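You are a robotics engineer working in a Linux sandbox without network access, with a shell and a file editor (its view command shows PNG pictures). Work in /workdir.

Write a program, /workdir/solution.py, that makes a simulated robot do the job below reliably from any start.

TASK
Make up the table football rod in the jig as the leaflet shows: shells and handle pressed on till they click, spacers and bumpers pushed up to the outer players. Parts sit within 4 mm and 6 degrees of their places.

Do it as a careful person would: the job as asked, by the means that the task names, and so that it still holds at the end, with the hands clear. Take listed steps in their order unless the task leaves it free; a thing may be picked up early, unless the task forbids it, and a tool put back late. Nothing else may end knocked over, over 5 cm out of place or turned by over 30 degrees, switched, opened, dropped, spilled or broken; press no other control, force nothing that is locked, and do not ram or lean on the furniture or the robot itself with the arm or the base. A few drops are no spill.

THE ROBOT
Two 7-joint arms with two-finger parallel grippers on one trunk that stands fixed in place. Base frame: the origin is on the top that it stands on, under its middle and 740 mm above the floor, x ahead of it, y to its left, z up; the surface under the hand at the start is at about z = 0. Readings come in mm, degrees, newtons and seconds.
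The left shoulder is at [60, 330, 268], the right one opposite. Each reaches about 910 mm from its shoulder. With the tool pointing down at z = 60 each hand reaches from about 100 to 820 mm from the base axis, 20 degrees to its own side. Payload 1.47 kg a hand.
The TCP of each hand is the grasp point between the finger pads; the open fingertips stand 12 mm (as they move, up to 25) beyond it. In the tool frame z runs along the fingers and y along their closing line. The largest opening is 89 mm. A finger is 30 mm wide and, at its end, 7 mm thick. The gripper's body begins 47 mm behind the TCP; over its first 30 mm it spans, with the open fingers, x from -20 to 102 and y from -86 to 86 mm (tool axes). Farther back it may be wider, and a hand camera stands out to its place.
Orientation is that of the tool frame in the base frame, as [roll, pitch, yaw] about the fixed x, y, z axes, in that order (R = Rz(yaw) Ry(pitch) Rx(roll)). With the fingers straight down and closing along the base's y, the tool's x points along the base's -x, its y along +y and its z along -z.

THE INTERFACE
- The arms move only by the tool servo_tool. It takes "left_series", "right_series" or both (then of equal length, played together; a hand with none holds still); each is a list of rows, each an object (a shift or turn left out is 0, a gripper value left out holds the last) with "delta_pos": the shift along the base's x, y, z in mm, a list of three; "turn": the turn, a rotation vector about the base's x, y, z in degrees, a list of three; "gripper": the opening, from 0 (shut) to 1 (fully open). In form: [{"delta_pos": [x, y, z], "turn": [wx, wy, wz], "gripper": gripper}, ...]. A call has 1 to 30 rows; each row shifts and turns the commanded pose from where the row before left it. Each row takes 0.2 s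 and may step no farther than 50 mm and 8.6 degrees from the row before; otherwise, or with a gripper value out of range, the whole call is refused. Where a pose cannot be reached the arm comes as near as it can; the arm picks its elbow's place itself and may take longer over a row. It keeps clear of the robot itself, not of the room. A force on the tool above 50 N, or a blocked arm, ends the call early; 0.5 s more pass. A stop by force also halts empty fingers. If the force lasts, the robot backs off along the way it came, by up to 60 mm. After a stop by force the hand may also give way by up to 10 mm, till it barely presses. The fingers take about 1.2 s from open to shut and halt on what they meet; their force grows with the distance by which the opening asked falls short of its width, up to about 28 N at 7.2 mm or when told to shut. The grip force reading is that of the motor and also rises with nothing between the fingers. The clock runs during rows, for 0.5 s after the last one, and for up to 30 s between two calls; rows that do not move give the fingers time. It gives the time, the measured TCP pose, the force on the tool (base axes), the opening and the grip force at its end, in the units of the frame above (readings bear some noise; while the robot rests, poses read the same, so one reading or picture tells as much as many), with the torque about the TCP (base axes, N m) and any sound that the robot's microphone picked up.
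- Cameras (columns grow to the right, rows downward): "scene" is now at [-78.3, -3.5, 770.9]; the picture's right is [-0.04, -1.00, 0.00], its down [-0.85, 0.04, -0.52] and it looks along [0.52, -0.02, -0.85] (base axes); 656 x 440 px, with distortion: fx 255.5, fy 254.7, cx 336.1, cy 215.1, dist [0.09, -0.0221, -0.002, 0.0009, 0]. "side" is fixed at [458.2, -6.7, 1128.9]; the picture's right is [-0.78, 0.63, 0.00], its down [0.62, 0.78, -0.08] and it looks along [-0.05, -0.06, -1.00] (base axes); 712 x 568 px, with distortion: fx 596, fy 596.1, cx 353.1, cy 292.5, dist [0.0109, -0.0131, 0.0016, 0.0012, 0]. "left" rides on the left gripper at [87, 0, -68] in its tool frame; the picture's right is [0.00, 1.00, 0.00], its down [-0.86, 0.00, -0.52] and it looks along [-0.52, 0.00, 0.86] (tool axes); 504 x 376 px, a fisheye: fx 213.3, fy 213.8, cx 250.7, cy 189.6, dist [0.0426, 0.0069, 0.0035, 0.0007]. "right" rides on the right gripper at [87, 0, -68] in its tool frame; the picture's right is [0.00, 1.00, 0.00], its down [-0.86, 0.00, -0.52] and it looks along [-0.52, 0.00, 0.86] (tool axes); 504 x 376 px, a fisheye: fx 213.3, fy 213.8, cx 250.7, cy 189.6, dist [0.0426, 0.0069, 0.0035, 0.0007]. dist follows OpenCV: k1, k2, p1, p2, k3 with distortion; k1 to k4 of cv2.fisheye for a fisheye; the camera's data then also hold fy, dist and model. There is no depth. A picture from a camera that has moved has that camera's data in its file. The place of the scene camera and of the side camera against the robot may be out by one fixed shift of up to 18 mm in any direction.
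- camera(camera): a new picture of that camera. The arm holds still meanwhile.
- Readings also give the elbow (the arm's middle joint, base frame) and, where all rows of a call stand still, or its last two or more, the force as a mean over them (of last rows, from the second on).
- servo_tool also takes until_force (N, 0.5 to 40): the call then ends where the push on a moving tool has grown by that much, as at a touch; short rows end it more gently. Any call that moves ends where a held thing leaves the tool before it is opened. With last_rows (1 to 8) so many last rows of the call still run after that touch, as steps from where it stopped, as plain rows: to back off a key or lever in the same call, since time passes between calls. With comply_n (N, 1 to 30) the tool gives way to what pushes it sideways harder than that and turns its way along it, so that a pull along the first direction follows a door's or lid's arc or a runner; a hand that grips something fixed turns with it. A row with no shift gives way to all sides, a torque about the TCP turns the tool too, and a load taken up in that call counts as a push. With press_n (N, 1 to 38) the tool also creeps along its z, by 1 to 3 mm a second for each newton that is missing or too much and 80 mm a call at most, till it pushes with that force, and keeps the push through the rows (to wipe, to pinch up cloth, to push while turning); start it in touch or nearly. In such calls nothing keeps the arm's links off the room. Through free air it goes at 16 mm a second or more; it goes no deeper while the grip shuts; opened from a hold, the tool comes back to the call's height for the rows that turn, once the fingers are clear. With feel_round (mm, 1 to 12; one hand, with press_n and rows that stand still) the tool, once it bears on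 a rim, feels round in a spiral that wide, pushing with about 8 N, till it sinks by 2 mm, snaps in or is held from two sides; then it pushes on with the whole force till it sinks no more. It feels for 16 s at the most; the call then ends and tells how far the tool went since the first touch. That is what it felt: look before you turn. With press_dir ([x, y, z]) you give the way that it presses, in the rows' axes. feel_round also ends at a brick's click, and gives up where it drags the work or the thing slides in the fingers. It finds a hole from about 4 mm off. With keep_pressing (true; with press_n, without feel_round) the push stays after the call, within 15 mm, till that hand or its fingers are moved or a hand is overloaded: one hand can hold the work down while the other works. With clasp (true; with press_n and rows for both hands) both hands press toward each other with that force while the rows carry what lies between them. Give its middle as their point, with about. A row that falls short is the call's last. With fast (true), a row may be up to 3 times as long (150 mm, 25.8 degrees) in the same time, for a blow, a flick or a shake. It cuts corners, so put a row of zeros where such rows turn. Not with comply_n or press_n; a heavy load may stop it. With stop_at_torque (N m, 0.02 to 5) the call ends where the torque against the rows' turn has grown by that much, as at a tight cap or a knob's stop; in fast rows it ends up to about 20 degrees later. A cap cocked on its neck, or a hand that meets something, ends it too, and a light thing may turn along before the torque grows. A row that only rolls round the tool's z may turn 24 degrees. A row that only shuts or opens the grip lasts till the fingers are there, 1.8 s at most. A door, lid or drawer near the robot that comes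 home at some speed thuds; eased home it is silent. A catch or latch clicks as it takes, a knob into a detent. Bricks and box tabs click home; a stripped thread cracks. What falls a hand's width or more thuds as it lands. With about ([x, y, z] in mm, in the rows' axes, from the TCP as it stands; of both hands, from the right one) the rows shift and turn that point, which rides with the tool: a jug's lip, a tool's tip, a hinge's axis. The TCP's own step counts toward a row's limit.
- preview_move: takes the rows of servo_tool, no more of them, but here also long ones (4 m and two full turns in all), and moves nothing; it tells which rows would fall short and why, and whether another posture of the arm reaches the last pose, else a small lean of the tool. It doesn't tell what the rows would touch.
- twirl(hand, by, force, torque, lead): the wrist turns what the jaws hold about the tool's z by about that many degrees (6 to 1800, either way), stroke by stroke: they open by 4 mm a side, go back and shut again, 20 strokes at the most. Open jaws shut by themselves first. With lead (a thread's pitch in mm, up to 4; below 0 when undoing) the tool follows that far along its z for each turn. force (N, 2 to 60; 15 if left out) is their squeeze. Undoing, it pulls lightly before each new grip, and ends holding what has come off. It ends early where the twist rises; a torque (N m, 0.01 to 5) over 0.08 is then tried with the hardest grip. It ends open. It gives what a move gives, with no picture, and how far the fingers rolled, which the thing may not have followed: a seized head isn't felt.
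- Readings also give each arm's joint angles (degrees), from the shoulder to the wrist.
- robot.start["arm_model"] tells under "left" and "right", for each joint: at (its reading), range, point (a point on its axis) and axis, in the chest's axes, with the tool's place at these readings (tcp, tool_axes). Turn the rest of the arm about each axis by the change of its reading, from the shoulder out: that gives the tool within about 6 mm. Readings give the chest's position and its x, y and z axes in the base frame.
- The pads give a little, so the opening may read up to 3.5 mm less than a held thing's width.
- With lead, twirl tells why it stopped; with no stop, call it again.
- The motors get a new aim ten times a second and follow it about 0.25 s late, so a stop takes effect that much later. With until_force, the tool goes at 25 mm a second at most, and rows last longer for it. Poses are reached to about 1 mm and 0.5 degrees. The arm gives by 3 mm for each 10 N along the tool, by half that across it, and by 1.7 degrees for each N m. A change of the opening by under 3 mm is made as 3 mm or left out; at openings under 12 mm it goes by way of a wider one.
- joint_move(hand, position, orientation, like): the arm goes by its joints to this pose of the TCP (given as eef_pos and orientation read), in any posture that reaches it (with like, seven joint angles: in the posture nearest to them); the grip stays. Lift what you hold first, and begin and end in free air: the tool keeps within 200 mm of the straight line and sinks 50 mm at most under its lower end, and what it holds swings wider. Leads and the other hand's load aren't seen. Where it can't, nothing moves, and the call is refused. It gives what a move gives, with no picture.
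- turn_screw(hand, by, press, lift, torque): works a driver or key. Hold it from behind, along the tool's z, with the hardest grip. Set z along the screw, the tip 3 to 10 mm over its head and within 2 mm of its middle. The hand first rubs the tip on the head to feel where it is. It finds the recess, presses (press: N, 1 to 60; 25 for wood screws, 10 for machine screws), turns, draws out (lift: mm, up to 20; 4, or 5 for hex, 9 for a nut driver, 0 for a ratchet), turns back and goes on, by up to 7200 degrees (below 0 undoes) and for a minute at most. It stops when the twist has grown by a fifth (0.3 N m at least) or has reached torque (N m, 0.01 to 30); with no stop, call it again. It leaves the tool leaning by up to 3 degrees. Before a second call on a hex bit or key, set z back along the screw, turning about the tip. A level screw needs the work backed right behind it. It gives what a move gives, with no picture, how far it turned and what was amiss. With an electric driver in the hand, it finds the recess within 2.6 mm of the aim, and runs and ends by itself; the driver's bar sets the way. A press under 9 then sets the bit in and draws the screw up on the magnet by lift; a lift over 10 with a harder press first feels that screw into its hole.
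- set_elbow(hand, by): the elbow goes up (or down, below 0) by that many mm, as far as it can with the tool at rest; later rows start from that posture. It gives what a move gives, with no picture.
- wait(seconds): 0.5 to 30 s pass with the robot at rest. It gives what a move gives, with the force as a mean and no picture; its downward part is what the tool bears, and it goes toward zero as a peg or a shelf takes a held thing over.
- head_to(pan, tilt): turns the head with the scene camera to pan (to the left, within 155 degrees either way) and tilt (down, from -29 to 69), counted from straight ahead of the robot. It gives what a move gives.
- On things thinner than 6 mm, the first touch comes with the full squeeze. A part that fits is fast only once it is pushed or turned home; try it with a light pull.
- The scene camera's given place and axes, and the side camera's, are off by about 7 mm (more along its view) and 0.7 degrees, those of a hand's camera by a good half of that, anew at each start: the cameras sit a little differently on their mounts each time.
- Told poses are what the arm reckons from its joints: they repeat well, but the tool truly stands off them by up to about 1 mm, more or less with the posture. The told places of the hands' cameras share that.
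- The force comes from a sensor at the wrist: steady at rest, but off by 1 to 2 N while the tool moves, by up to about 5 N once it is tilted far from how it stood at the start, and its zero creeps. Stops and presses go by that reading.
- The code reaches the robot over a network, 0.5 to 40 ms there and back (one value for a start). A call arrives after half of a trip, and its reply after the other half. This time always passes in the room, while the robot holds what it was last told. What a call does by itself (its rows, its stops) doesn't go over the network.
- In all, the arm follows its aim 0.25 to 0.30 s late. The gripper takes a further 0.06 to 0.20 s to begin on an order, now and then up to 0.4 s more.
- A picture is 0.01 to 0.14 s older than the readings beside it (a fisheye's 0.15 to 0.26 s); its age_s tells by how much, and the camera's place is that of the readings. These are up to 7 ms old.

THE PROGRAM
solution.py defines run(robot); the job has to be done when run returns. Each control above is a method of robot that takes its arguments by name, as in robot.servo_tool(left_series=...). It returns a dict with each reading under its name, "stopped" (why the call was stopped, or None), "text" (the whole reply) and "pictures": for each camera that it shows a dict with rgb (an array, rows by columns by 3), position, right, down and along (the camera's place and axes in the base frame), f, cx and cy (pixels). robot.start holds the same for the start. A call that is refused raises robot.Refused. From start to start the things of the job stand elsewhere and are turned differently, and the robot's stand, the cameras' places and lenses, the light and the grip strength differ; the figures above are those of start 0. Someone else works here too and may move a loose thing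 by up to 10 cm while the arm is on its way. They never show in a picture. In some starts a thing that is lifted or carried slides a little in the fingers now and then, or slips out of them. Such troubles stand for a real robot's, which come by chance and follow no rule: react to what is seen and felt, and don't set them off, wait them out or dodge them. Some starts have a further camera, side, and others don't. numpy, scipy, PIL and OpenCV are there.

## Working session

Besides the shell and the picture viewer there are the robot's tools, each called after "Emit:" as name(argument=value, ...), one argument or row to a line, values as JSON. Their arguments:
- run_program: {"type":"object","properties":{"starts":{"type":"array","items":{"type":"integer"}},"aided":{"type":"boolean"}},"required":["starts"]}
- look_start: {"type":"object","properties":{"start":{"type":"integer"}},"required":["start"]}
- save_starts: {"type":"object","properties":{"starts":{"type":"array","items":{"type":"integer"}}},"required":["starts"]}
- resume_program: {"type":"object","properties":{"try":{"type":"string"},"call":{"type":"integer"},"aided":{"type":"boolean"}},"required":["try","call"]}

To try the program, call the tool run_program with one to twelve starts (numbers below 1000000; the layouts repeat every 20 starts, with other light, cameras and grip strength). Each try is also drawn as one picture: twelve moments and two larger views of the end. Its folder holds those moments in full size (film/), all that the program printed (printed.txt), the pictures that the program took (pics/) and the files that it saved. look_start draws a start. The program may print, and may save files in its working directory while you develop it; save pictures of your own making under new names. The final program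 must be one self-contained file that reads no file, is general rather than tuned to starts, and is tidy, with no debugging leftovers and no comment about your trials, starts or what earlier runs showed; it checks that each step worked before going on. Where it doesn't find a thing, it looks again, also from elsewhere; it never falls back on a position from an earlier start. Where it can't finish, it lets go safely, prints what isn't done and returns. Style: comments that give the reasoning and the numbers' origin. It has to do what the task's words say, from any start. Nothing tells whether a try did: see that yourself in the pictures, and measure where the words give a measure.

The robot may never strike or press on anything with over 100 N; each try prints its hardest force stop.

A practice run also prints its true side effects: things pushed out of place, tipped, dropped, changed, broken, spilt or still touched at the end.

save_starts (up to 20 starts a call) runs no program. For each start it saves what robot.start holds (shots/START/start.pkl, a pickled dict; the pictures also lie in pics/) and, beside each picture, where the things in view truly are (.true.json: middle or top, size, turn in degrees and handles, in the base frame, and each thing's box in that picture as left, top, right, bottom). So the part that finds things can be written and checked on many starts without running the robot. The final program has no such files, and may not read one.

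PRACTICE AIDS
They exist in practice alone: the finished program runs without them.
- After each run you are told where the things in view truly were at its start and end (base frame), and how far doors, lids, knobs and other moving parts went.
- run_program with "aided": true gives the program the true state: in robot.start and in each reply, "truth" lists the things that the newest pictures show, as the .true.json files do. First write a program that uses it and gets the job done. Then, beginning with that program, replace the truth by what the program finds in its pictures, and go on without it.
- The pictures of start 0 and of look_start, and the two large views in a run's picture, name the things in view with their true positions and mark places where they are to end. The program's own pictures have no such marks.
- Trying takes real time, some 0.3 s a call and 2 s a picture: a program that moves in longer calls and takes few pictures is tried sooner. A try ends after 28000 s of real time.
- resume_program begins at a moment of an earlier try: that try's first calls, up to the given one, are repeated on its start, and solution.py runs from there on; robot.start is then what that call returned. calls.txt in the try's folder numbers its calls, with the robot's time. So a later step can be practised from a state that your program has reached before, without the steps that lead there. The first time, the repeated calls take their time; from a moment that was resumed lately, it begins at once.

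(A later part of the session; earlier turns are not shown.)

Emit:
run_program(
  starts=[120,121,122,123,124,125,126,127,128,129,130,131],
)

```text
start 120: the program ran to its end; ended at 1019 s after 485 calls; force stops 0; side effects: none; picture: runs/039_start120/film.png
truly, at the start (base frame, mm): player back shell middle [306.0, 343.0, 10.0], turned -144.0 degrees; player back shell middle [551.0, 305.0, 10.0], turned 172.0 degrees; player back shell middle [246.0, 196.0, 10.0], turned 16.0 degrees; steel rod middle [366.0, -87.0, 30.0], turned -3.0 degrees; nylon spacer middle [438.0, 7.0, 22.0], turned 90.0 degrees; rubber bumper middle [438.0, -48.0, 25.0], turned 90.0 degrees; nylon spacer middle [436.0, -268.0, 22.0], turned 90.0 degrees; rubber bumper middle [436.0, -323.0, 25.0], turned 90.0 degrees; player front shell middle [251.0, -425.0, 7.0], turned 17.0 degrees; player front shell middle [560.0, -392.0, 7.0], turned -102.0 degrees; player front shell middle [393.0, -526.0, 7.0], turned -180.0 degrees; rod handle middle [437.0, -160.0, 27.0], turned -90.0 degrees; leaflet middle [588.0, -62.0, 133.0], turned -87.0 degrees; rod rest middle [367.0, -85.0, 16.0], turned -93.0 degrees; grooved batten middle [437.0, -158.0, 6.0], turned -90.0 degrees
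truly, at the end (base frame, mm): player back shell middle [240.0, 59.0, 34.0], turned -90.0 degrees; player back shell middle [240.0, -239.0, 34.0], turned -90.0 degrees; player back shell middle [240.0, -89.0, 34.0], turned -90.0 degrees; steel rod middle [254.0, -121.0, 38.0], turned 0.0 degrees; nylon spacer middle [254.0, 82.0, 37.0], turned -180.0 degrees; rubber bumper middle [255.0, 101.0, 37.0], turned 0.0 degrees; nylon spacer middle [254.0, -261.0, 37.0], turned 180.0 degrees; rubber bumper middle [254.0, -280.0, 37.0], turned -180.0 degrees; player front shell middle [240.0, -89.0, 45.0], turned -90.0 degrees; player front shell middle [239.0, 59.0, 45.0], turned -90.0 degrees; player front shell middle [240.0, -239.0, 45.0], turned -90.0 degrees; rod handle middle [254.0, -392.0, 38.0], turned 180.0 degrees
The rod is made up.

start 121: the simulator could not run this start; take another

start 122: the program ran to its end; ended at 1071 s after 508 calls; force stops 0; side effects: none; picture: runs/039_start122/film.png
truly, at the start (base frame, mm): player back shell middle [287.0, 316.0, 10.0], turned -79.0 degrees; player back shell middle [452.0, 284.0, 10.0], turned 36.0 degrees; player back shell middle [160.0, 237.0, 10.0], turned -100.0 degrees; steel rod middle [331.0, -19.0, 30.0], turned 1.0 degrees; nylon spacer middle [428.0, 123.0, 22.0], turned 90.0 degrees; rubber bumper middle [427.0, 68.0, 25.0], turned 90.0 degrees; nylon spacer middle [427.0, -152.0, 22.0], turned 90.0 degrees; rubber bumper middle [427.0, -207.0, 25.0], turned 90.0 degrees; player front shell middle [419.0, -409.0, 7.0], turned -38.0 degrees; player front shell middle [225.0, -324.0, 7.0], turned 157.0 degrees; player front shell middle [249.0, -593.0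, 7.0], turned 84.0 degrees; rod handle middle [427.0, -44.0, 27.0], turned -90.0 degrees; leaflet middle [577.0, -30.0, 133.0], turned -94.0 degrees; grooved batten middle [427.0, -42.0, 6.0], turned -90.0 degrees; rod rest middle [332.0, -17.0, 16.0], turned -89.0 degrees
truly, at the end (base frame, mm): player back shell middle [190.0, 109.0, 34.0], turned -90.0 degrees; player back shell middle [190.0, -189.0, 34.0], turned -90.0 degrees; player back shell middle [190.0, -39.0, 34.0], turned -90.0 degrees; steel rod middle [205.0, -73.0, 38.0], turned 0.0 degrees; nylon spacer middle [205.0, 132.0, 37.0], turned 180.0 degrees; rubber bumper middle [205.0, 151.0, 37.0], turned 180.0 degrees; nylon spacer middle [205.0, -211.0, 37.0], turned 180.0 degrees; rubber bumper middle [205.0, -230.0, 37.0], turned 180.0 degrees; player front shell middle [190.0, 109.0, 45.0], turned -90.0 degrees; player front shell middle [190.0, -189.0, 45.0], turned -90.0 degrees; player front shell middle [190.0, -39.0, 45.0], turned -90.0 degrees; rod handle middle [205.0, -343.0, 38.0], turned 180.0 degrees
The rod is made up.

start 123: the simulator could not run this start; take another

start 124: the program ran to its end; ended at 1110 s after 553 calls; force stops 0; side effects: none; picture: runs/039_start124/film.png
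truly, at the start (base frame, mm): player back shell middle [520.0, 152.0, 10.0], turned 57.0 degrees; player back shell middle [338.0, 237.0, 10.0], turned 91.0 degrees; player back shell middle [480.0, 273.0, 10.0], turned -84.0 degrees; steel rod middle [355.0, -118.0, 30.0], turned -1.0 degrees; nylon spacer middle [448.0, 58.0, 22.0], turned 92.0 degrees; rubber bumper middle [451.0, 3.0, 25.0], turned 92.0 degrees; nylon spacer middle [459.0, -217.0, 22.0], turned 92.0 degrees; rubber bumper middle [461.0, -272.0, 25.0], turned 92.0 degrees; player front shell middle [266.0, -511.0, 7.0], turned -71.0 degrees; player front shell middle [340.0, -343.0, 7.0], turned -154.0 degrees; player front shell middle [444.0, -572.0, 7.0], turned -123.0 degrees; rod handle middle [455.0, -109.0, 27.0], turned -88.0 degrees; grooved batten middle [455.0, -107.0, 6.0], turned -88.0 degrees; leaflet middle [619.0, -200.0, 133.0], turned -84.0 degrees; rod rest middle [356.0, -115.0, 16.0], turned -91.0 degrees
truly, at the end (base frame, mm): player back shell middle [240.0, -239.0, 34.0], turned -90.0 degrees; player back shell middle [240.0, 59.0, 34.0], turned -90.0 degrees; player back shell middle [240.0, -89.0, 34.0], turned -90.0 degrees; steel rod middle [254.0, -122.0, 38.0], turned 0.0 degrees; nylon spacer middle [255.0, 82.0, 37.0], turned 0.0 degrees; rubber bumper middle [255.0, 101.0, 37.0], turned -1.0 degrees; nylon spacer middle [254.0, -261.0, 37.0], turned 180.0 degrees; rubber bumper middle [254.0, -280.0, 37.0], turned 180.0 degrees; player front shell middle [240.0, -239.0, 45.0], turned -90.0 degrees; player front shell middle [240.0, -89.0, 45.0], turned -90.0 degrees; player front shell middle [240.0, 59.0, 45.0], turned -90.0 degrees; rod handle middle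 [254.0, -392.0, 38.0], turned 180.0 degrees
Setback: stopped in row 5 (left hand): the held thing left the tool; the commanded pose is now the measured one.
The rod is made up.

start 125: the simulator could not run this start; take another

start 126: the program ran to its end; ended at 1048 s after 502 calls; force stops 0; side effects: none; picture: runs/039_start126/film.png
truly, at the start (base frame, mm): player back shell middle [188.0, 269.0, 10.0], turned 59.0 degrees; player back shell middle [481.0, 239.0, 10.0], turned -99.0 degrees; player back shell middle [498.0, 339.0, 10.0], turned 147.0 degrees; steel rod middle [352.0, -18.0, 30.0], turned -2.0 degrees; nylon spacer middle [462.0, 115.0, 22.0], turned 96.0 degrees; rubber bumper middle [468.0, 60.0, 25.0], turned 96.0 degrees; nylon spacer middle [491.0, -158.0, 22.0], turned 96.0 degrees; rubber bumper middle [497.0, -213.0, 25.0], turned 96.0 degrees; player front shell middle [488.0, -326.0, 7.0], turned -109.0 degrees; player front shell middle [290.0, -309.0, 7.0], turned 106.0 degrees; player front shell middle [307.0, -415.0, 7.0], turned -151.0 degrees; rod handle middle [480.0, -51.0, 27.0], turned -84.0 degrees; rod rest middle [353.0, -16.0, 16.0], turned -92.0 degrees; grooved batten middle [480.0, -49.0, 6.0], turned -84.0 degrees; leaflet middle [647.0, -25.0, 133.0], turned -92.0 degrees
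truly, at the end (base frame, mm): player back shell middle [240.0, 10.0, 34.0], turned -90.0 degrees; player back shell middle [240.0, -139.0, 34.0], turned -90.0 degrees; player back shell middle [240.0, 159.0, 34.0], turned -90.0 degrees; steel rod middle [255.0, -22.0, 38.0], turned 0.0 degrees; nylon spacer middle [255.0, 182.0, 37.0], turned 180.0 degrees; rubber bumper middle [255.0, 202.0, 37.0], turned 180.0 degrees; nylon spacer middle [254.0, -161.0, 37.0], turned 180.0 degrees; rubber bumper middle [254.0, -180.0, 37.0], turned 0.0 degrees; player front shell middle [240.0, 159.0, 45.0], turned -90.0 degrees; player front shell middle [240.0, 10.0, 45.0], turned -90.0 degrees; player front shell middle [240.0, -139.0, 45.0], turned -90.0 degrees; rod handle middle [254.0, -292.0, 38.0], turned 180.0 degrees
The rod is made up.

start 127: the program ran to its end; ended at 1100 s after 519 calls; force stops 0; side effects: none; picture: runs/039_start127/film.png
truly, at the start (base frame, mm): player back shell middle [450.0, 331.0, 10.0], turned -87.0 degrees; player back shell middle [315.0, 190.0, 10.0], turned -89.0 degrees; player back shell middle [194.0, 330.0, 10.0], turned 64.0 degrees; steel rod middle [357.0, -169.0, 30.0], turned 0.0 degrees; nylon spacer middle [420.0, 6.0, 22.0], turned 90.0 degrees; rubber bumper middle [419.0, -49.0, 25.0], turned 90.0 degrees; nylon spacer middle [418.0, -269.0, 22.0], turned 90.0 degrees; rubber bumper middle [418.0, -324.0, 25.0], turned 90.0 degrees; player front shell middle [419.0, -443.0, 7.0], turned -134.0 degrees; player front shell middle [343.0, -643.0, 7.0], turned -142.0 degrees; player front shell middle [292.0, -462.0, 7.0], turned -116.0 degrees; rod handle middle [419.0, -161.0,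 27.0], turned -90.0 degrees; grooved batten middle [419.0, -159.0, 6.0], turned -90.0 degrees; leaflet middle [610.0, -233.0, 133.0], turned -95.0 degrees; rod rest middle [357.0, -166.0, 16.0], turned -90.0 degrees
truly, at the end (base frame, mm): player back shell middle [240.0, -239.0, 34.0], turned -90.0 degrees; player back shell middle [240.0, 59.0, 34.0], turned -90.0 degrees; player back shell middle [240.0, -89.0, 34.0], turned -90.0 degrees; steel rod middle [254.0, -122.0, 38.0], turned 0.0 degrees; nylon spacer middle [255.0, 82.0, 37.0], turned 0.0 degrees; rubber bumper middle [255.0, 101.0, 37.0], turned 180.0 degrees; nylon spacer middle [254.0, -261.0, 37.0], turned -180.0 degrees; rubber bumper middle [254.0, -280.0, 37.0], turned -180.0 degrees; player front shell middle [239.0, 59.0, 45.0], turned -90.0 degrees; player front shell middle [240.0, -89.0, 45.0], turned -90.0 degrees; player front shell middle [240.0, -239.0, 45.0], turned -90.0 degrees; rod handle middle [254.0, -392.0, 38.0], turned 180.0 degrees
The rod is made up.

start 128: the program ran to its end; ended at 1160 s after 555 calls; force stops 0; side effects: none; picture: runs/039_start128/film.png
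truly, at the start (base frame, mm): player back shell middle [504.0, 167.0, 10.0], turned 82.0 degrees; player back shell middle [137.0, 198.0, 10.0], turned 76.0 degrees; player back shell middle [246.0, 196.0, 10.0], turned -3.0 degrees; steel rod middle [311.0, -123.0, 30.0], turned 0.0 degrees; nylon spacer middle [430.0, 17.0, 22.0], turned 91.0 degrees; rubber bumper middle [431.0, -38.0, 25.0], turned 91.0 degrees; nylon spacer middle [436.0, -257.0, 22.0], turned 91.0 degrees; rubber bumper middle [437.0, -312.0, 25.0], turned 91.0 degrees; player front shell middle [238.0, -519.0, 7.0], turned 87.0 degrees; player front shell middle [437.0, -424.0, 7.0], turned -84.0 degrees; player front shell middle [425.0, -559.0, 7.0], turned 78.0 degrees; rod handle middle [433.0, -150.0, 27.0], turned -89.0 degrees; leaflet middle [573.0, -132.0, 133.0], turned -90.0 degrees; grooved batten middle [433.0, -148.0, 6.0], turned -89.0 degrees; rod rest middle [312.0, -120.0, 16.0], turned -90.0 degrees
truly, at the end (base frame, mm): player back shell middle [191.0, -89.0, 34.0], turned -90.0 degrees; player back shell middle [191.0, -239.0, 34.0], turned -90.0 degrees; player back shell middle [190.0, 59.0, 34.0], turned -90.0 degrees; steel rod middle [205.0, -122.0, 38.0], turned 0.0 degrees; nylon spacer middle [205.0, 82.0, 37.0], turned 180.0 degrees; rubber bumper middle [205.0, 101.0, 37.0], turned 180.0 degrees; nylon spacer middle [205.0, -261.0, 37.0], turned -180.0 degrees; rubber bumper middle [205.0, -280.0, 37.0], turned -180.0 degrees; player front shell middle [190.0, -89.0, 45.0], turned -90.0 degrees; player front shell middle [190.0, 59.0, 45.0], turned -90.0 degrees; player front shell middle [191.0, -239.0, 45.0], turned -90.0 degrees; rod handle middle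 [205.0, -392.0, 38.0], turned 180.0 degrees
Setback: stopped in row 5 (left hand): the held thing left the tool; the commanded pose is now the measured one.
The rod is made up.

start 129: the simulator could not run this start; take another

start 130: the simulator could not run this start; take another

start 131: the program ran to its end; ended at 1094 s after 536 calls; force stops 0; side effects: none; picture: runs/039_start131/film.png
truly, at the start (base frame, mm): player back shell middle [403.0, 352.0, 10.0], turned 0.0 degrees; player back shell middle [219.0, 186.0, 10.0], turned -36.0 degrees; player back shell middle [477.0, 184.0, 10.0], turned -97.0 degrees; steel rod middle [352.0, -82.0, 30.0], turned -1.0 degrees; nylon spacer middle [448.0, 52.0, 22.0], turned 86.0 degrees; rubber bumper middle [444.0, -2.0, 25.0], turned 86.0 degrees; nylon spacer middle [429.0, -222.0, 22.0], turned 86.0 degrees; rubber bumper middle [425.0, -277.0, 25.0], turned 86.0 degrees; player front shell middle [182.0, -397.0, 7.0], turned 133.0 degrees; player front shell middle [454.0, -506.0, 7.0], turned -89.0 degrees; player front shell middle [438.0, -591.0, 7.0], turned -88.0 degrees; rod handle middle [437.0, -114.0, 27.0], turned -94.0 degrees; rod rest middle [353.0, -79.0, 16.0], turned -91.0 degrees; grooved batten middle [437.0, -112.0, 6.0], turned -94.0 degrees; leaflet middle [634.0, -234.0, 133.0], turned -96.0 degrees
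truly, at the end (base frame, mm): player back shell middle [240.0, 59.0, 34.0], turned -90.0 degrees; player back shell middle [240.0, -89.0, 34.0], turned -90.0 degrees; player back shell middle [241.0, -239.0, 34.0], turned -90.0 degrees; steel rod middle [255.0, -122.0, 38.0], turned 0.0 degrees; nylon spacer middle [255.0, 82.0, 37.0], turned -180.0 degrees; rubber bumper middle [255.0, 101.0, 37.0], turned -180.0 degrees; nylon spacer middle [255.0, -261.0, 37.0], turned 180.0 degrees; rubber bumper middle [255.0, -280.0, 37.0], turned 180.0 degrees; player front shell middle [240.0, -239.0, 45.0], turned -90.0 degrees; player front shell middle [240.0, 59.0, 45.0], turned -90.0 degrees; player front shell middle [240.0, -89.0, 45.0], turned -90.0 degrees; rod handle middle [255.0, -392.0, 38.0], turned 180.0 degrees
Setback: stopped in row 5 (right hand): the held thing left the tool; the commanded pose is now the measured one.
The rod is made up.
```

```bash
cd /workdir; cp solution.py tmp/final_039.py; ls -d runs/039*; ls runs/039_start121 runs/039_start120 2>&1 | head -20; df -h . /tmp | cat; du -sh runs; free -g; nproc
```

```text
runs/039_start120
runs/039_start121
runs/039_start122
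runs/039_start123
runs/039_start124
runs/039_start125
runs/039_start126
runs/039_start127
runs/039_start128
runs/039_start129
runs/039_start130
runs/039_start131
runs/039_start120:
calls.txt
film
film.png
pics
printed.txt
solution.py

runs/039_start121:
pics
printed.txt
solution.py
Filesystem      Size  Used Avail Use% Mounted on
/dev/vda        252G   14G   69G  17% /
/dev/vda        252G   14G   69G  17% /
12G	runs
               total        used        free      shared  buff/cache   available
Mem:               3           0           3           0           0           3
Swap:              0           0           0
2
```

View /workdir/runs/039_start128/film.png

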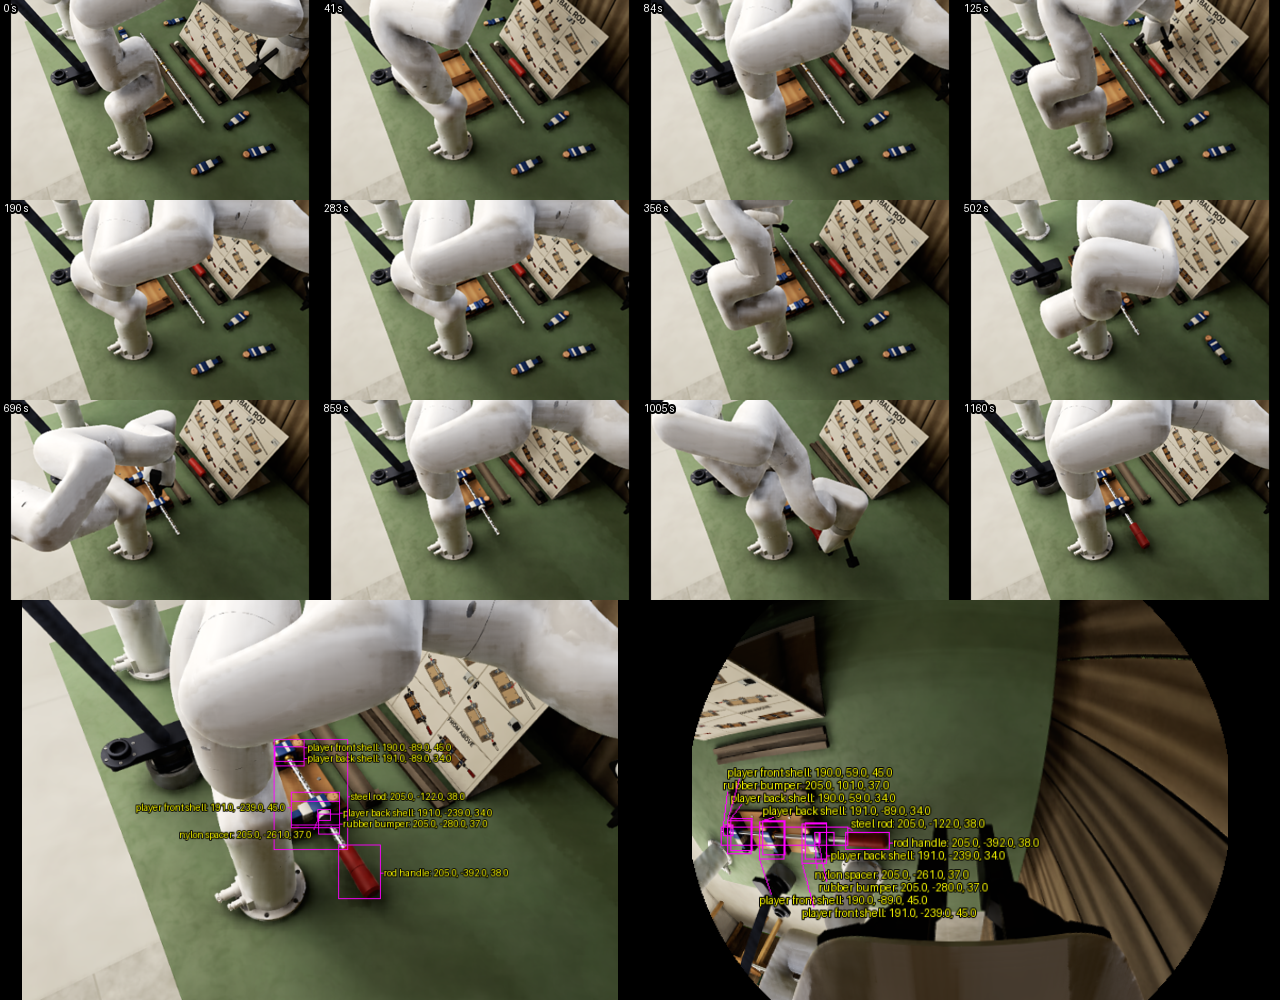

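```bash
cd /workdir && for s in 120 121 123 125 129 130 131; do d=runs/039_start$s; echo "$s pics $(ls $d/pics | wc -l) last $(ls $d/pics | sort -n | tail -1) printed: $(cat $d/printed.txt | head -3 | cut -c1-200)"; stat -c '%y %n' $d/solution.py $d/printed.txt $d/pics/$(ls $d/pics | sort -n | tail -1) | cut -c12-19,36-; done
```

```text
120 pics 152 last 513_right.png printed: The rod is made up.
11:30:19 runs/039_start120/solution.py
12:09:35 runs/039_start120/printed.txt
00:00:00 runs/039_start120/pics/513_right.png
121 pics 52 last 086_right.png printed: 
11:30:35 runs/039_start121/solution.py
11:30:36 runs/039_start121/printed.txt
00:00:00 runs/039_start121/pics/086_right.png
123 pics 58 last 096_left.png printed: 
11:30:13 runs/039_start123/solution.py
11:30:13 runs/039_start123/printed.txt
00:00:00 runs/039_start123/pics/096_left.png
125 pics 52 last 086_right.png printed: 
11:30:58 runs/039_start125/solution.py
11:30:58 runs/039_start125/printed.txt
00:00:00 runs/039_start125/pics/086_right.png
129 pics 52 last 088_left.png printed: 
11:30:29 runs/039_start129/solution.py
11:30:29 runs/039_start129/printed.txt
00:00:00 runs/039_start129/pics/088_left.png
130 pics 52 last 088_left.png printed: 
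11:30:37 runs/039_start130/solution.py
11:30:38 runs/039_start130/printed.txt
00:00:00 runs/039_start130/pics/088_left.png
131 pics 166 last 568_right.png printed: Setback: stopped in row 5 (right hand): the held thing left the tool; the commanded pose is now the measured one.
The rod is made up.
11:30:48 runs/039_start131/solution.py
12:12:31 runs/039_start131/printed.txt
00:00:00 runs/039_start131/pics/568_right.png
```

Emit:
run_program(
  starts=[141,143,145,149,150,132,133,134,135,136,138,217],
)

```text
start 141: the program ran to its end; ended at 1163 s after 539 calls; force stops 0; side effects: none; picture: runs/040_start141/film.png
truly, at the start (base frame, mm): player back shell middle [492.0, 222.0, 10.0], turned -104.0 degrees; player back shell middle [415.0, 314.0, 10.0], turned 52.0 degrees; player back shell middle [132.0, 165.0, 10.0], turned -58.0 degrees; steel rod middle [319.0, -124.0, 30.0], turned -2.0 degrees; nylon spacer middle [422.0, 81.0, 22.0], turned 86.0 degrees; rubber bumper middle [418.0, 26.0, 25.0], turned 86.0 degrees; nylon spacer middle [401.0, -194.0, 22.0], turned 86.0 degrees; rubber bumper middle [397.0, -248.0, 25.0], turned 86.0 degrees; player front shell middle [292.0, -335.0, 7.0], turned 97.0 degrees; player front shell middle [479.0, -464.0, 7.0], turned 106.0 degrees; player front shell middle [237.0, -629.0, 7.0], turned 4.0 degrees; rod handle middle [409.0, -86.0, 27.0], turned -94.0 degrees; leaflet middle [587.0, -130.0, 133.0], turned -88.0 degrees; grooved batten middle [409.0, -84.0, 6.0], turned -94.0 degrees; rod rest middle [320.0, -122.0, 16.0], turned -92.0 degrees
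truly, at the end (base frame, mm): player back shell middle [190.0, -239.0, 34.0], turned -90.0 degrees; player back shell middle [190.0, 59.0, 34.0], turned -90.0 degrees; player back shell middle [190.0, -89.0, 34.0], turned -90.0 degrees; steel rod middle [204.0, -122.0, 38.0], turned 0.0 degrees; nylon spacer middle [205.0, 82.0, 37.0], turned 0.0 degrees; rubber bumper middle [205.0, 101.0, 37.0], turned 180.0 degrees; nylon spacer middle [204.0, -261.0, 37.0], turned 180.0 degrees; rubber bumper middle [204.0, -280.0, 37.0], turned 180.0 degrees; player front shell middle [190.0, 59.0, 45.0], turned -90.0 degrees; player front shell middle [189.0, -239.0, 45.0], turned -90.0 degrees; player front shell middle [190.0, -89.0, 45.0], turned -90.0 degrees; rod handle middle [203.0, -392.0, 38.0], turned 180.0 degrees
The rod is made up.

start 143: the program ran to its end; ended at 1126 s after 509 calls; force stops 0; side effects: none; picture: runs/040_start143/film.png
truly, at the start (base frame, mm): player back shell middle [495.0, 298.0, 10.0], turned -178.0 degrees; player back shell middle [346.0, 311.0, 10.0], turned 141.0 degrees; player back shell middle [219.0, 237.0, 10.0], turned 119.0 degrees; steel rod middle [385.0, -33.0, 30.0], turned -1.0 degrees; nylon spacer middle [507.0, 163.0, 22.0], turned 80.0 degrees; rubber bumper middle [498.0, 109.0, 25.0], turned 80.0 degrees; nylon spacer middle [461.0, -108.0, 22.0], turned 80.0 degrees; rubber bumper middle [452.0, -162.0, 25.0], turned 80.0 degrees; player front shell middle [337.0, -269.0, 7.0], turned 14.0 degrees; player front shell middle [221.0, -355.0, 7.0], turned 61.0 degrees; player front shell middle [528.0, -372.0, 7.0], turned -171.0 degrees; rod handle middle [479.0, -2.0, 27.0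], turned -100.0 degrees; rod rest middle [385.0, -31.0, 16.0], turned -91.0 degrees; grooved batten middle [480.0, 0.0, 6.0], turned -100.0 degrees; leaflet middle [650.0, -1.0, 133.0], turned -89.0 degrees
truly, at the end (base frame, mm): player back shell middle [240.0, -139.0, 34.0], turned -90.0 degrees; player back shell middle [241.0, 159.0, 34.0], turned -90.0 degrees; player back shell middle [240.0, 11.0, 34.0], turned -90.0 degrees; steel rod middle [255.0, -22.0, 38.0], turned 0.0 degrees; nylon spacer middle [256.0, 182.0, 37.0], turned 180.0 degrees; rubber bumper middle [256.0, 201.0, 37.0], turned 180.0 degrees; nylon spacer middle [255.0, -161.0, 37.0], turned 180.0 degrees; rubber bumper middle [255.0, -180.0, 37.0], turned 180.0 degrees; player front shell middle [240.0, -139.0, 45.0], turned -90.0 degrees; player front shell middle [240.0, 11.0, 45.0], turned -90.0 degrees; player front shell middle [241.0, 159.0, 45.0], turned -90.0 degrees; rod handle middle [255.0, -292.0, 38.0], turned 180.0 degrees
The rod is made up.

start 145: the program did not end by itself; ended at 118 s after 73 calls; force stops 0; side effects: none; picture: runs/040_start145/film.png
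truly, at the start (base frame, mm): player back shell middle [161.0, 148.0, 10.0], turned -96.0 degrees; player back shell middle [251.0, 360.0, 10.0], turned 51.0 degrees; player back shell middle [290.0, 237.0, 10.0], turned -59.0 degrees; steel rod middle [327.0, -111.0, 30.0], turned 1.0 degrees; nylon spacer middle [391.0, 102.0, 22.0], turned 95.0 degrees; rubber bumper middle [396.0, 47.0, 25.0], turned 95.0 degrees; nylon spacer middle [415.0, -172.0, 22.0], turned 95.0 degrees; rubber bumper middle [420.0, -227.0, 25.0], turned 95.0 degrees; player front shell middle [311.0, -362.0, 7.0], turned -144.0 degrees; player front shell middle [446.0, -503.0, 7.0], turned 146.0 degrees; player front shell middle [223.0, -525.0, 7.0], turned 61.0 degrees; rod handle middle [406.0, -64.0, 27.0], turned -85.0 degrees; leaflet middle [558.0, -157.0, 133.0], turned -89.0 degrees; grooved batten middle [405.0, -62.0, 6.0], turned -85.0 degrees; rod rest middle [328.0, -109.0, 16.0], turned -89.0 degrees
truly, at the end (base frame, mm): player back shell middle [161.0, 148.0, 10.0], turned -96.0 degrees; player back shell middle [251.0, 360.0, 10.0], turned 51.0 degrees; player back shell middle [290.0, 237.0, 10.0], turned -59.0 degrees; steel rod middle [327.0, -111.0, 30.0], turned 1.0 degrees; nylon spacer middle [391.0, 102.0, 22.0], turned 95.0 degrees; rubber bumper middle [396.0, 47.0, 25.0], turned 95.0 degrees; nylon spacer middle [415.0, -172.0, 22.0], turned 95.0 degrees; rubber bumper middle [420.0, -227.0, 25.0], turned 95.0 degrees; player front shell middle [311.0, -362.0, 7.0], turned -144.0 degrees; player front shell middle [446.0, -503.0, 7.0], turned 146.0 degrees; player front shell middle [223.0, -525.0, 7.0], turned 61.0 degrees; rod handle middle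 [406.0, -64.0, 27.0], turned -85.0 degrees; rod rest middle [328.0, -109.0, 16.0], turned -89.0 degrees; grooved batten middle [405.0, -62.0, 6.0], turned -85.0 degrees; leaflet middle [558.0, -157.0, 133.0], turned -89.0 degrees

start 149: the program ran to its end; ended at 1104 s after 518 calls; force stops 0; side effects: none; picture: runs/040_start149/film.png
truly, at the start (base frame, mm): player back shell middle [410.0, 282.0, 10.0], turned -102.0 degrees; player back shell middle [427.0, 176.0, 10.0], turned -80.0 degrees; player back shell middle [245.0, 143.0, 10.0], turned 136.0 degrees; steel rod middle [373.0, -172.0, 30.0], turned 0.0 degrees; nylon spacer middle [482.0, 27.0, 22.0], turned 88.0 degrees; rubber bumper middle [480.0, -28.0, 25.0], turned 88.0 degrees; nylon spacer middle [470.0, -248.0, 22.0], turned 88.0 degrees; rubber bumper middle [468.0, -303.0, 25.0], turned 88.0 degrees; player front shell middle [275.0, -535.0, 7.0], turned -117.0 degrees; player front shell middle [317.0, -394.0, 7.0], turned 111.0 degrees; player front shell middle [498.0, -636.0, 7.0], turned 60.0 degrees; rod handle middle [475.0, -140.0, 27.0], turned -92.0 degrees; leaflet middle [639.0, -227.0, 133.0], turned -95.0 degrees; grooved batten middle [475.0, -138.0, 6.0], turned -92.0 degrees; rod rest middle [373.0, -170.0, 16.0], turned -90.0 degrees
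truly, at the end (base frame, mm): player back shell middle [240.0, -139.0, 34.0], turned -90.0 degrees; player back shell middle [241.0, -289.0, 34.0], turned -90.0 degrees; player back shell middle [240.0, 9.0, 34.0], turned -90.0 degrees; steel rod middle [255.0, -173.0, 38.0], turned 0.0 degrees; nylon spacer middle [254.0, 31.0, 37.0], turned 0.0 degrees; rubber bumper middle [254.0, 51.0, 37.0], turned -180.0 degrees; nylon spacer middle [255.0, -311.0, 37.0], turned -180.0 degrees; rubber bumper middle [256.0, -330.0, 37.0], turned -180.0 degrees; player front shell middle [241.0, -289.0, 45.0], turned -90.0 degrees; player front shell middle [240.0, -139.0, 45.0], turned -90.0 degrees; player front shell middle [239.0, 9.0, 45.0], turned -90.0 degrees; rod handle middle [256.0, -443.0, 38.0], turned 0.0 degrees
Setback: a front shell does not lie where it did.
The rod is made up.

start 150: the program ran to its end; ended at 1384 s after 651 calls; force stops 0; side effects: none; picture: runs/040_start150/film.png
truly, at the start (base frame, mm): player back shell middle [202.0, 264.0, 10.0], turned 174.0 degrees; player back shell middle [304.0, 252.0, 10.0], turned -147.0 degrees; player back shell middle [498.0, 135.0, 10.0], turned 75.0 degrees; steel rod middle [333.0, -160.0, 30.0], turned 1.0 degrees; nylon spacer middle [399.0, 18.0, 22.0], turned 92.0 degrees; rubber bumper middle [401.0, -37.0, 25.0], turned 92.0 degrees; nylon spacer middle [408.0, -257.0, 22.0], turned 92.0 degrees; rubber bumper middle [410.0, -312.0, 25.0], turned 92.0 degrees; player front shell middle [275.0, -378.0, 7.0], turned 121.0 degrees; player front shell middle [287.0, -508.0, 7.0], turned -83.0 degrees; player front shell middle [255.0, -653.0, 7.0], turned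 -121.0 degrees; rod handle middle [405.0, -149.0, 27.0], turned -88.0 degrees; leaflet middle [552.0, -156.0, 133.0], turned -92.0 degrees; grooved batten middle [405.0, -147.0, 6.0], turned -88.0 degrees; rod rest middle [334.0, -157.0, 16.0], turned -89.0 degrees
truly, at the end (base frame, mm): player back shell middle [190.0, -239.0, 34.0], turned -90.0 degrees; player back shell middle [190.0, 59.0, 34.0], turned -90.0 degrees; player back shell middle [190.0, -89.0, 34.0], turned -90.0 degrees; steel rod middle [205.0, -121.0, 38.0], turned 0.0 degrees; nylon spacer middle [205.0, 82.0, 37.0], turned 180.0 degrees; rubber bumper middle [205.0, 101.0, 37.0], turned 180.0 degrees; nylon spacer middle [205.0, -261.0, 37.0], turned 180.0 degrees; rubber bumper middle [205.0, -280.0, 37.0], turned 180.0 degrees; player front shell middle [190.0, 59.0, 45.0], turned -90.0 degrees; player front shell middle [190.0, -239.0, 45.0], turned -90.0 degrees; player front shell middle [190.0, -89.0, 45.0], turned -90.0 degrees; rod handle middle [205.0, -392.0, 38.0], turned 180.0 degrees
Setback: stopped in row 5 (left hand): the held thing left the tool; the commanded pose is now the measured one.
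Setback: the right back shell does not drop into its seat.
Setback: stopped in row 5 (right hand): the held thing left the tool; the commanded pose is now the measured one.
The rod is made up.

start 132: the program ran to its end; ended at 1086 s after 511 calls; force stops 0; side effects: none; picture: runs/040_start132/film.png
truly, at the start (base frame, mm): player back shell middle [462.0, 406.0, 10.0], turned 145.0 degrees; player back shell middle [185.0, 361.0, 10.0], turned -129.0 degrees; player back shell middle [461.0, 258.0, 10.0], turned 62.0 degrees; steel rod middle [363.0, -15.0, 30.0], turned 2.0 degrees; nylon spacer middle [466.0, 160.0, 22.0], turned 89.0 degrees; rubber bumper middle [465.0, 105.0, 25.0], turned 89.0 degrees; nylon spacer middle [459.0, -115.0, 22.0], turned 89.0 degrees; rubber bumper middle [458.0, -170.0, 25.0], turned 89.0 degrees; player front shell middle [445.0, -309.0, 7.0], turned 79.0 degrees; player front shell middle [249.0, -426.0, 7.0], turned 100.0 degrees; player front shell middle [310.0, -285.0, 7.0], turned -60.0 degrees; rod handle middle [462.0, -7.0, 27.0], turned -91.0 degrees; grooved batten middle [462.0, -5.0, 6.0], turned -91.0 degrees; rod rest middle [364.0, -12.0, 16.0], turned -88.0 degrees; leaflet middle [611.0, -29.0, 133.0], turned -93.0 degrees
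truly, at the end (base frame, mm): player back shell middle [240.0, 11.0, 34.0], turned -90.0 degrees; player back shell middle [240.0, 159.0, 34.0], turned -90.0 degrees; player back shell middle [240.0, -139.0, 34.0], turned -90.0 degrees; steel rod middle [255.0, -22.0, 38.0], turned 0.0 degrees; nylon spacer middle [254.0, 182.0, 37.0], turned -180.0 degrees; rubber bumper middle [254.0, 201.0, 37.0], turned -180.0 degrees; nylon spacer middle [255.0, -161.0, 37.0], turned -180.0 degrees; rubber bumper middle [255.0, -180.0, 37.0], turned 180.0 degrees; player front shell middle [239.0, 159.0, 45.0], turned -90.0 degrees; player front shell middle [240.0, -139.0, 45.0], turned -90.0 degrees; player front shell middle [240.0, 11.0, 45.0], turned -90.0 degrees; rod handle middle [256.0, -292.0, 38.0], turned -180.0 degrees
The rod is made up.

start 133: the program ran to its end; ended at 1184 s after 571 calls; force stops 0; side effects: none; picture: runs/040_start133/film.png
truly, at the start (base frame, mm): player back shell middle [338.0, 488.0, 10.0], turned -103.0 degrees; player back shell middle [236.0, 391.0, 10.0], turned -73.0 degrees; player back shell middle [351.0, 233.0, 10.0], turned 79.0 degrees; steel rod middle [350.0, -77.0, 30.0], turned -2.0 degrees; nylon spacer middle [439.0, 147.0, 22.0], turned 87.0 degrees; rubber bumper middle [436.0, 92.0, 25.0], turned 87.0 degrees; nylon spacer middle [425.0, -128.0, 22.0], turned 87.0 degrees; rubber bumper middle [423.0, -182.0, 25.0], turned 87.0 degrees; player front shell middle [452.0, -276.0, 7.0], turned 100.0 degrees; player front shell middle [252.0, -453.0, 7.0], turned 94.0 degrees; player front shell middle [416.0, -444.0, 7.0], turned -171.0 degrees; rod handle middle [431.0, -20.0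, 27.0], turned -93.0 degrees; leaflet middle [628.0, 10.0, 133.0], turned -98.0 degrees; grooved batten middle [431.0, -18.0, 6.0], turned -93.0 degrees; rod rest middle [350.0, -74.0, 16.0], turned -92.0 degrees
truly, at the end (base frame, mm): player back shell middle [240.0, 11.0, 34.0], turned -90.0 degrees; player back shell middle [241.0, 159.0, 34.0], turned -90.0 degrees; player back shell middle [240.0, -139.0, 34.0], turned -90.0 degrees; steel rod middle [255.0, -22.0, 38.0], turned 0.0 degrees; nylon spacer middle [256.0, 182.0, 37.0], turned 180.0 degrees; rubber bumper middle [256.0, 201.0, 37.0], turned 180.0 degrees; nylon spacer middle [254.0, -161.0, 37.0], turned -180.0 degrees; rubber bumper middle [254.0, -180.0, 37.0], turned -180.0 degrees; player front shell middle [241.0, 159.0, 45.0], turned -90.0 degrees; player front shell middle [240.0, -139.0, 45.0], turned -90.0 degrees; player front shell middle [240.0, 11.0, 45.0], turned -90.0 degrees; rod handle middle [254.0, -292.0, 38.0], turned 180.0 degrees
Setback: the left back shell does not drop into its seat.
The rod is made up.

start 134: the program ran to its end; ended at 1348 s after 634 calls; force stops 0; side effects: none; picture: runs/040_start134/film.png
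truly, at the start (base frame, mm): player back shell middle [184.0, 418.0, 10.0], turned 67.0 degrees; player back shell middle [443.0, 444.0, 10.0], turned 79.0 degrees; player back shell middle [515.0, 296.0, 10.0], turned -86.0 degrees; steel rod middle [371.0, -13.0, 30.0], turned 5.0 degrees; nylon spacer middle [460.0, 122.0, 22.0], turned 90.0 degrees; rubber bumper middle [460.0, 67.0, 25.0], turned 90.0 degrees; nylon spacer middle [462.0, -153.0, 22.0], turned 90.0 degrees; rubber bumper middle [462.0, -208.0, 25.0], turned 90.0 degrees; player front shell middle [330.0, -345.0, 7.0], turned 97.0 degrees; player front shell middle [383.0, -418.0, 7.0], turned -92.0 degrees; player front shell middle [502.0, -454.0, 7.0], turned -2.0 degrees; rod handle middle [461.0, -46.0, 27.0], turned -90.0 degrees; leaflet middle [618.0, -29.0, 133.0], turned -94.0 degrees; rod rest middle [372.0, -11.0, 16.0], turned -85.0 degrees; grooved batten middle [461.0, -43.0, 6.0], turned -90.0 degrees
truly, at the end (base frame, mm): player back shell middle [240.0, 159.0, 34.0], turned -90.0 degrees; player back shell middle [240.0, 11.0, 34.0], turned -90.0 degrees; player back shell middle [240.0, -139.0, 34.0], turned -90.0 degrees; steel rod middle [255.0, -23.0, 38.0], turned 0.0 degrees; nylon spacer middle [255.0, 182.0, 37.0], turned 0.0 degrees; rubber bumper middle [256.0, 201.0, 37.0], turned 0.0 degrees; nylon spacer middle [254.0, -161.0, 37.0], turned 180.0 degrees; rubber bumper middle [254.0, -180.0, 37.0], turned 180.0 degrees; player front shell middle [240.0, 159.0, 45.0], turned -90.0 degrees; player front shell middle [240.0, -139.0, 45.0], turned -90.0 degrees; player front shell middle [240.0, 11.0, 45.0], turned -90.0 degrees; rod handle middle [254.0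, -293.0, 38.0], turned 180.0 degrees
Setback: stopped in row 5 (left hand): the held thing left the tool; the commanded pose is now the measured one.
Setback: stopped in row 6 (right hand): the held thing left the tool; the commanded pose is now the measured one.
Setback: stopped in row 5 (right hand): the held thing left the tool; the commanded pose is now the measured one.
The rod is made up.

start 135: the program ran to its end; ended at 1267 s after 594 calls; force stops 0; side effects: none; picture: runs/040_start135/film.png
truly, at the start (base frame, mm): player back shell middle [361.0, 347.0, 10.0], turned 42.0 degrees; player back shell middle [351.0, 143.0, 10.0], turned 55.0 degrees; player back shell middle [259.0, 414.0, 10.0], turned 15.0 degrees; steel rod middle [245.0, -68.0, 30.0], turned 0.0 degrees; nylon spacer middle [324.0, -9.0, 22.0], turned 90.0 degrees; rubber bumper middle [323.0, -64.0, 25.0], turned 90.0 degrees; nylon spacer middle [321.0, -284.0, 22.0], turned 90.0 degrees; rubber bumper middle [321.0, -339.0, 25.0], turned 90.0 degrees; player front shell middle [196.0, -340.0, 7.0], turned -31.0 degrees; player front shell middle [476.0, -490.0, 7.0], turned 28.0 degrees; player front shell middle [152.0, -479.0, 7.0], turned 35.0 degrees; rod handle middle [322.0, -176.0, 27.0], turned -90.0 degrees; leaflet middle [535.0, -97.0, 133.0], turned -88.0 degrees; grooved batten middle [322.0, -174.0, 6.0], turned -90.0 degrees; rod rest middle [246.0, -65.0, 16.0], turned -90.0 degrees
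truly, at the end (base frame, mm): player back shell middle [140.0, 109.0, 34.0], turned -90.0 degrees; player back shell middle [140.0, -39.0, 34.0], turned -90.0 degrees; player back shell middle [141.0, -189.0, 34.0], turned -90.0 degrees; steel rod middle [155.0, -72.0, 38.0], turned 0.0 degrees; nylon spacer middle [155.0, 132.0, 37.0], turned -180.0 degrees; rubber bumper middle [155.0, 151.0, 37.0], turned -180.0 degrees; nylon spacer middle [156.0, -211.0, 37.0], turned -180.0 degrees; rubber bumper middle [156.0, -230.0, 37.0], turned -180.0 degrees; player front shell middle [141.0, -189.0, 45.0], turned -90.0 degrees; player front shell middle [140.0, -39.0, 45.0], turned -90.0 degrees; player front shell middle [139.0, 109.0, 45.0], turned -90.0 degrees; rod handle middle [156.0, -342.0, 38.0], turned -180.0 degrees
Setback: a back shell does not lie where it did.
The rod is made up.

start 136: the program ran to its end; ended at 1270 s after 617 calls; force stops 0; side effects: none; picture: runs/040_start136/film.png
truly, at the start (base frame, mm): player back shell middle [394.0, 198.0, 10.0], turned 26.0 degrees; player back shell middle [208.0, 387.0, 10.0], turned 157.0 degrees; player back shell middle [235.0, 242.0, 10.0], turned -96.0 degrees; steel rod middle [273.0, -109.0, 30.0], turned 3.0 degrees; nylon spacer middle [342.0, 42.0, 22.0], turned 94.0 degrees; rubber bumper middle [346.0, -13.0, 25.0], turned 94.0 degrees; nylon spacer middle [361.0, -233.0, 22.0], turned 94.0 degrees; rubber bumper middle [364.0, -288.0, 25.0], turned 94.0 degrees; player front shell middle [274.0, -396.0, 7.0], turned 55.0 degrees; player front shell middle [435.0, -424.0, 7.0], turned 55.0 degrees; player front shell middle [390.0, -592.0, 7.0], turned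 -151.0 degrees; rod handle middle [353.0, -125.0, 27.0], turned -86.0 degrees; leaflet middle [529.0, -124.0, 133.0], turned -92.0 degrees; grooved batten middle [353.0, -123.0, 6.0], turned -86.0 degrees; rod rest middle [273.0, -107.0, 16.0], turned -87.0 degrees
truly, at the end (base frame, mm): player back shell middle [140.0, -39.0, 34.0], turned -90.0 degrees; player back shell middle [141.0, -189.0, 34.0], turned -90.0 degrees; player back shell middle [140.0, 109.0, 34.0], turned -90.0 degrees; steel rod middle [155.0, -73.0, 38.0], turned 0.0 degrees; nylon spacer middle [154.0, 132.0, 37.0], turned 180.0 degrees; rubber bumper middle [154.0, 151.0, 37.0], turned 180.0 degrees; nylon spacer middle [155.0, -211.0, 37.0], turned -180.0 degrees; rubber bumper middle [155.0, -230.0, 37.0], turned -180.0 degrees; player front shell middle [139.0, 109.0, 45.0], turned -90.0 degrees; player front shell middle [140.0, -39.0, 45.0], turned -90.0 degrees; player front shell middle [141.0, -189.0, 45.0], turned -90.0 degrees; rod handle middle [156.0, -343.0, 38.0], turned -180.0 degrees
Setback: a back shell does not lie where it did.
The rod is made up.

start 138: the program ran to its end; ended at 1152 s after 529 calls; force stops 0; side effects: none; picture: runs/040_start138/film.png
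truly, at the start (base frame, mm): player back shell middle [530.0, 160.0, 10.0], turned -4.0 degrees; player back shell middle [336.0, 159.0, 10.0], turned 121.0 degrees; player back shell middle [346.0, 295.0, 10.0], turned -88.0 degrees; steel rod middle [361.0, -209.0, 30.0], turned 1.0 degrees; nylon spacer middle [422.0, -26.0, 22.0], turned 93.0 degrees; rubber bumper middle [426.0, -81.0, 25.0], turned 93.0 degrees; nylon spacer middle [439.0, -301.0, 22.0], turned 93.0 degrees; rubber bumper middle [442.0, -356.0, 25.0], turned 93.0 degrees; player front shell middle [336.0, -530.0, 7.0], turned -154.0 degrees; player front shell middle [464.0, -662.0, 7.0], turned -48.0 degrees; player front shell middle [474.0, -493.0, 7.0], turned 140.0 degrees; rod handle middle [433.0, -193.0, 27.0], turned -87.0 degrees; leaflet middle [614.0, -141.0, 133.0], turned -98.0 degrees; grooved batten middle [432.0, -191.0, 6.0], turned -87.0 degrees; rod rest middle [362.0, -207.0, 16.0], turned -89.0 degrees
truly, at the end (base frame, mm): player back shell middle [240.0, -289.0, 34.0], turned -90.0 degrees; player back shell middle [240.0, -139.0, 34.0], turned -90.0 degrees; player back shell middle [240.0, 9.0, 34.0], turned -90.0 degrees; steel rod middle [255.0, -172.0, 38.0], turned 0.0 degrees; nylon spacer middle [255.0, 32.0, 37.0], turned 180.0 degrees; rubber bumper middle [255.0, 51.0, 37.0], turned 180.0 degrees; nylon spacer middle [255.0, -311.0, 37.0], turned 180.0 degrees; rubber bumper middle [255.0, -330.0, 37.0], turned 180.0 degrees; player front shell middle [240.0, -289.0, 45.0], turned -90.0 degrees; player front shell middle [240.0, -139.0, 45.0], turned -90.0 degrees; player front shell middle [240.0, 9.0, 45.0], turned -90.0 degrees; rod handle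 middle [255.0, -442.0, 38.0], turned 158.0 degrees
Setback: a back shell does not lie where it did.
The rod is made up.

start 217: the program ran to its end; ended at 1295 s after 688 calls; force stops 0; side effects: none; picture: runs/040_start217/film.png
truly, at the start (base frame, mm): player back shell middle [152.0, 583.0, 10.0], turned 112.0 degrees; player back shell middle [263.0, 477.0, 10.0], turned -164.0 degrees; player back shell middle [407.0, 533.0, 10.0], turned 84.0 degrees; steel rod middle [374.0, 133.0, 30.0], turned -2.0 degrees; nylon spacer middle [457.0, 349.0, 22.0], turned 90.0 degrees; rubber bumper middle [457.0, 294.0, 25.0], turned 90.0 degrees; nylon spacer middle [458.0, 74.0, 22.0], turned 90.0 degrees; rubber bumper middle [458.0, 19.0, 25.0], turned 90.0 degrees; player front shell middle [344.0, -393.0, 7.0], turned 65.0 degrees; player front shell middle [397.0, -185.0, 7.0], turned 12.0 degrees; player front shell middle [224.0, -236.0, 7.0], turned -140.0 degrees; rod handle middle [457.0, 182.0, 27.0], turned -90.0 degrees; rod rest middle [374.0, 135.0, 16.0], turned -92.0 degrees; grooved batten middle [457.0, 184.0, 6.0], turned -90.0 degrees; leaflet middle [630.0, 161.0, 133.0], turned -84.0 degrees
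truly, at the end (base frame, mm): player back shell middle [240.0, 210.0, 34.0], turned -90.0 degrees; player back shell middle [240.0, 359.0, 34.0], turned -90.0 degrees; player back shell middle [240.0, 61.0, 34.0], turned -90.0 degrees; steel rod middle [254.0, 178.0, 38.0], turned 0.0 degrees; nylon spacer middle [254.0, 382.0, 37.0], turned 180.0 degrees; rubber bumper middle [254.0, 401.0, 37.0], turned 0.0 degrees; nylon spacer middle [254.0, 39.0, 37.0], turned 180.0 degrees; rubber bumper middle [254.0, 20.0, 37.0], turned 180.0 degrees; player front shell middle [240.0, 61.0, 45.0], turned -90.0 degrees; player front shell middle [240.0, 210.0, 45.0], turned -90.0 degrees; player front shell middle [240.0, 359.0, 45.0], turned -90.0 degrees; rod handle middle [254.0, -92.0, 38.0], turned 3.0 degrees
The rod is made up.
```

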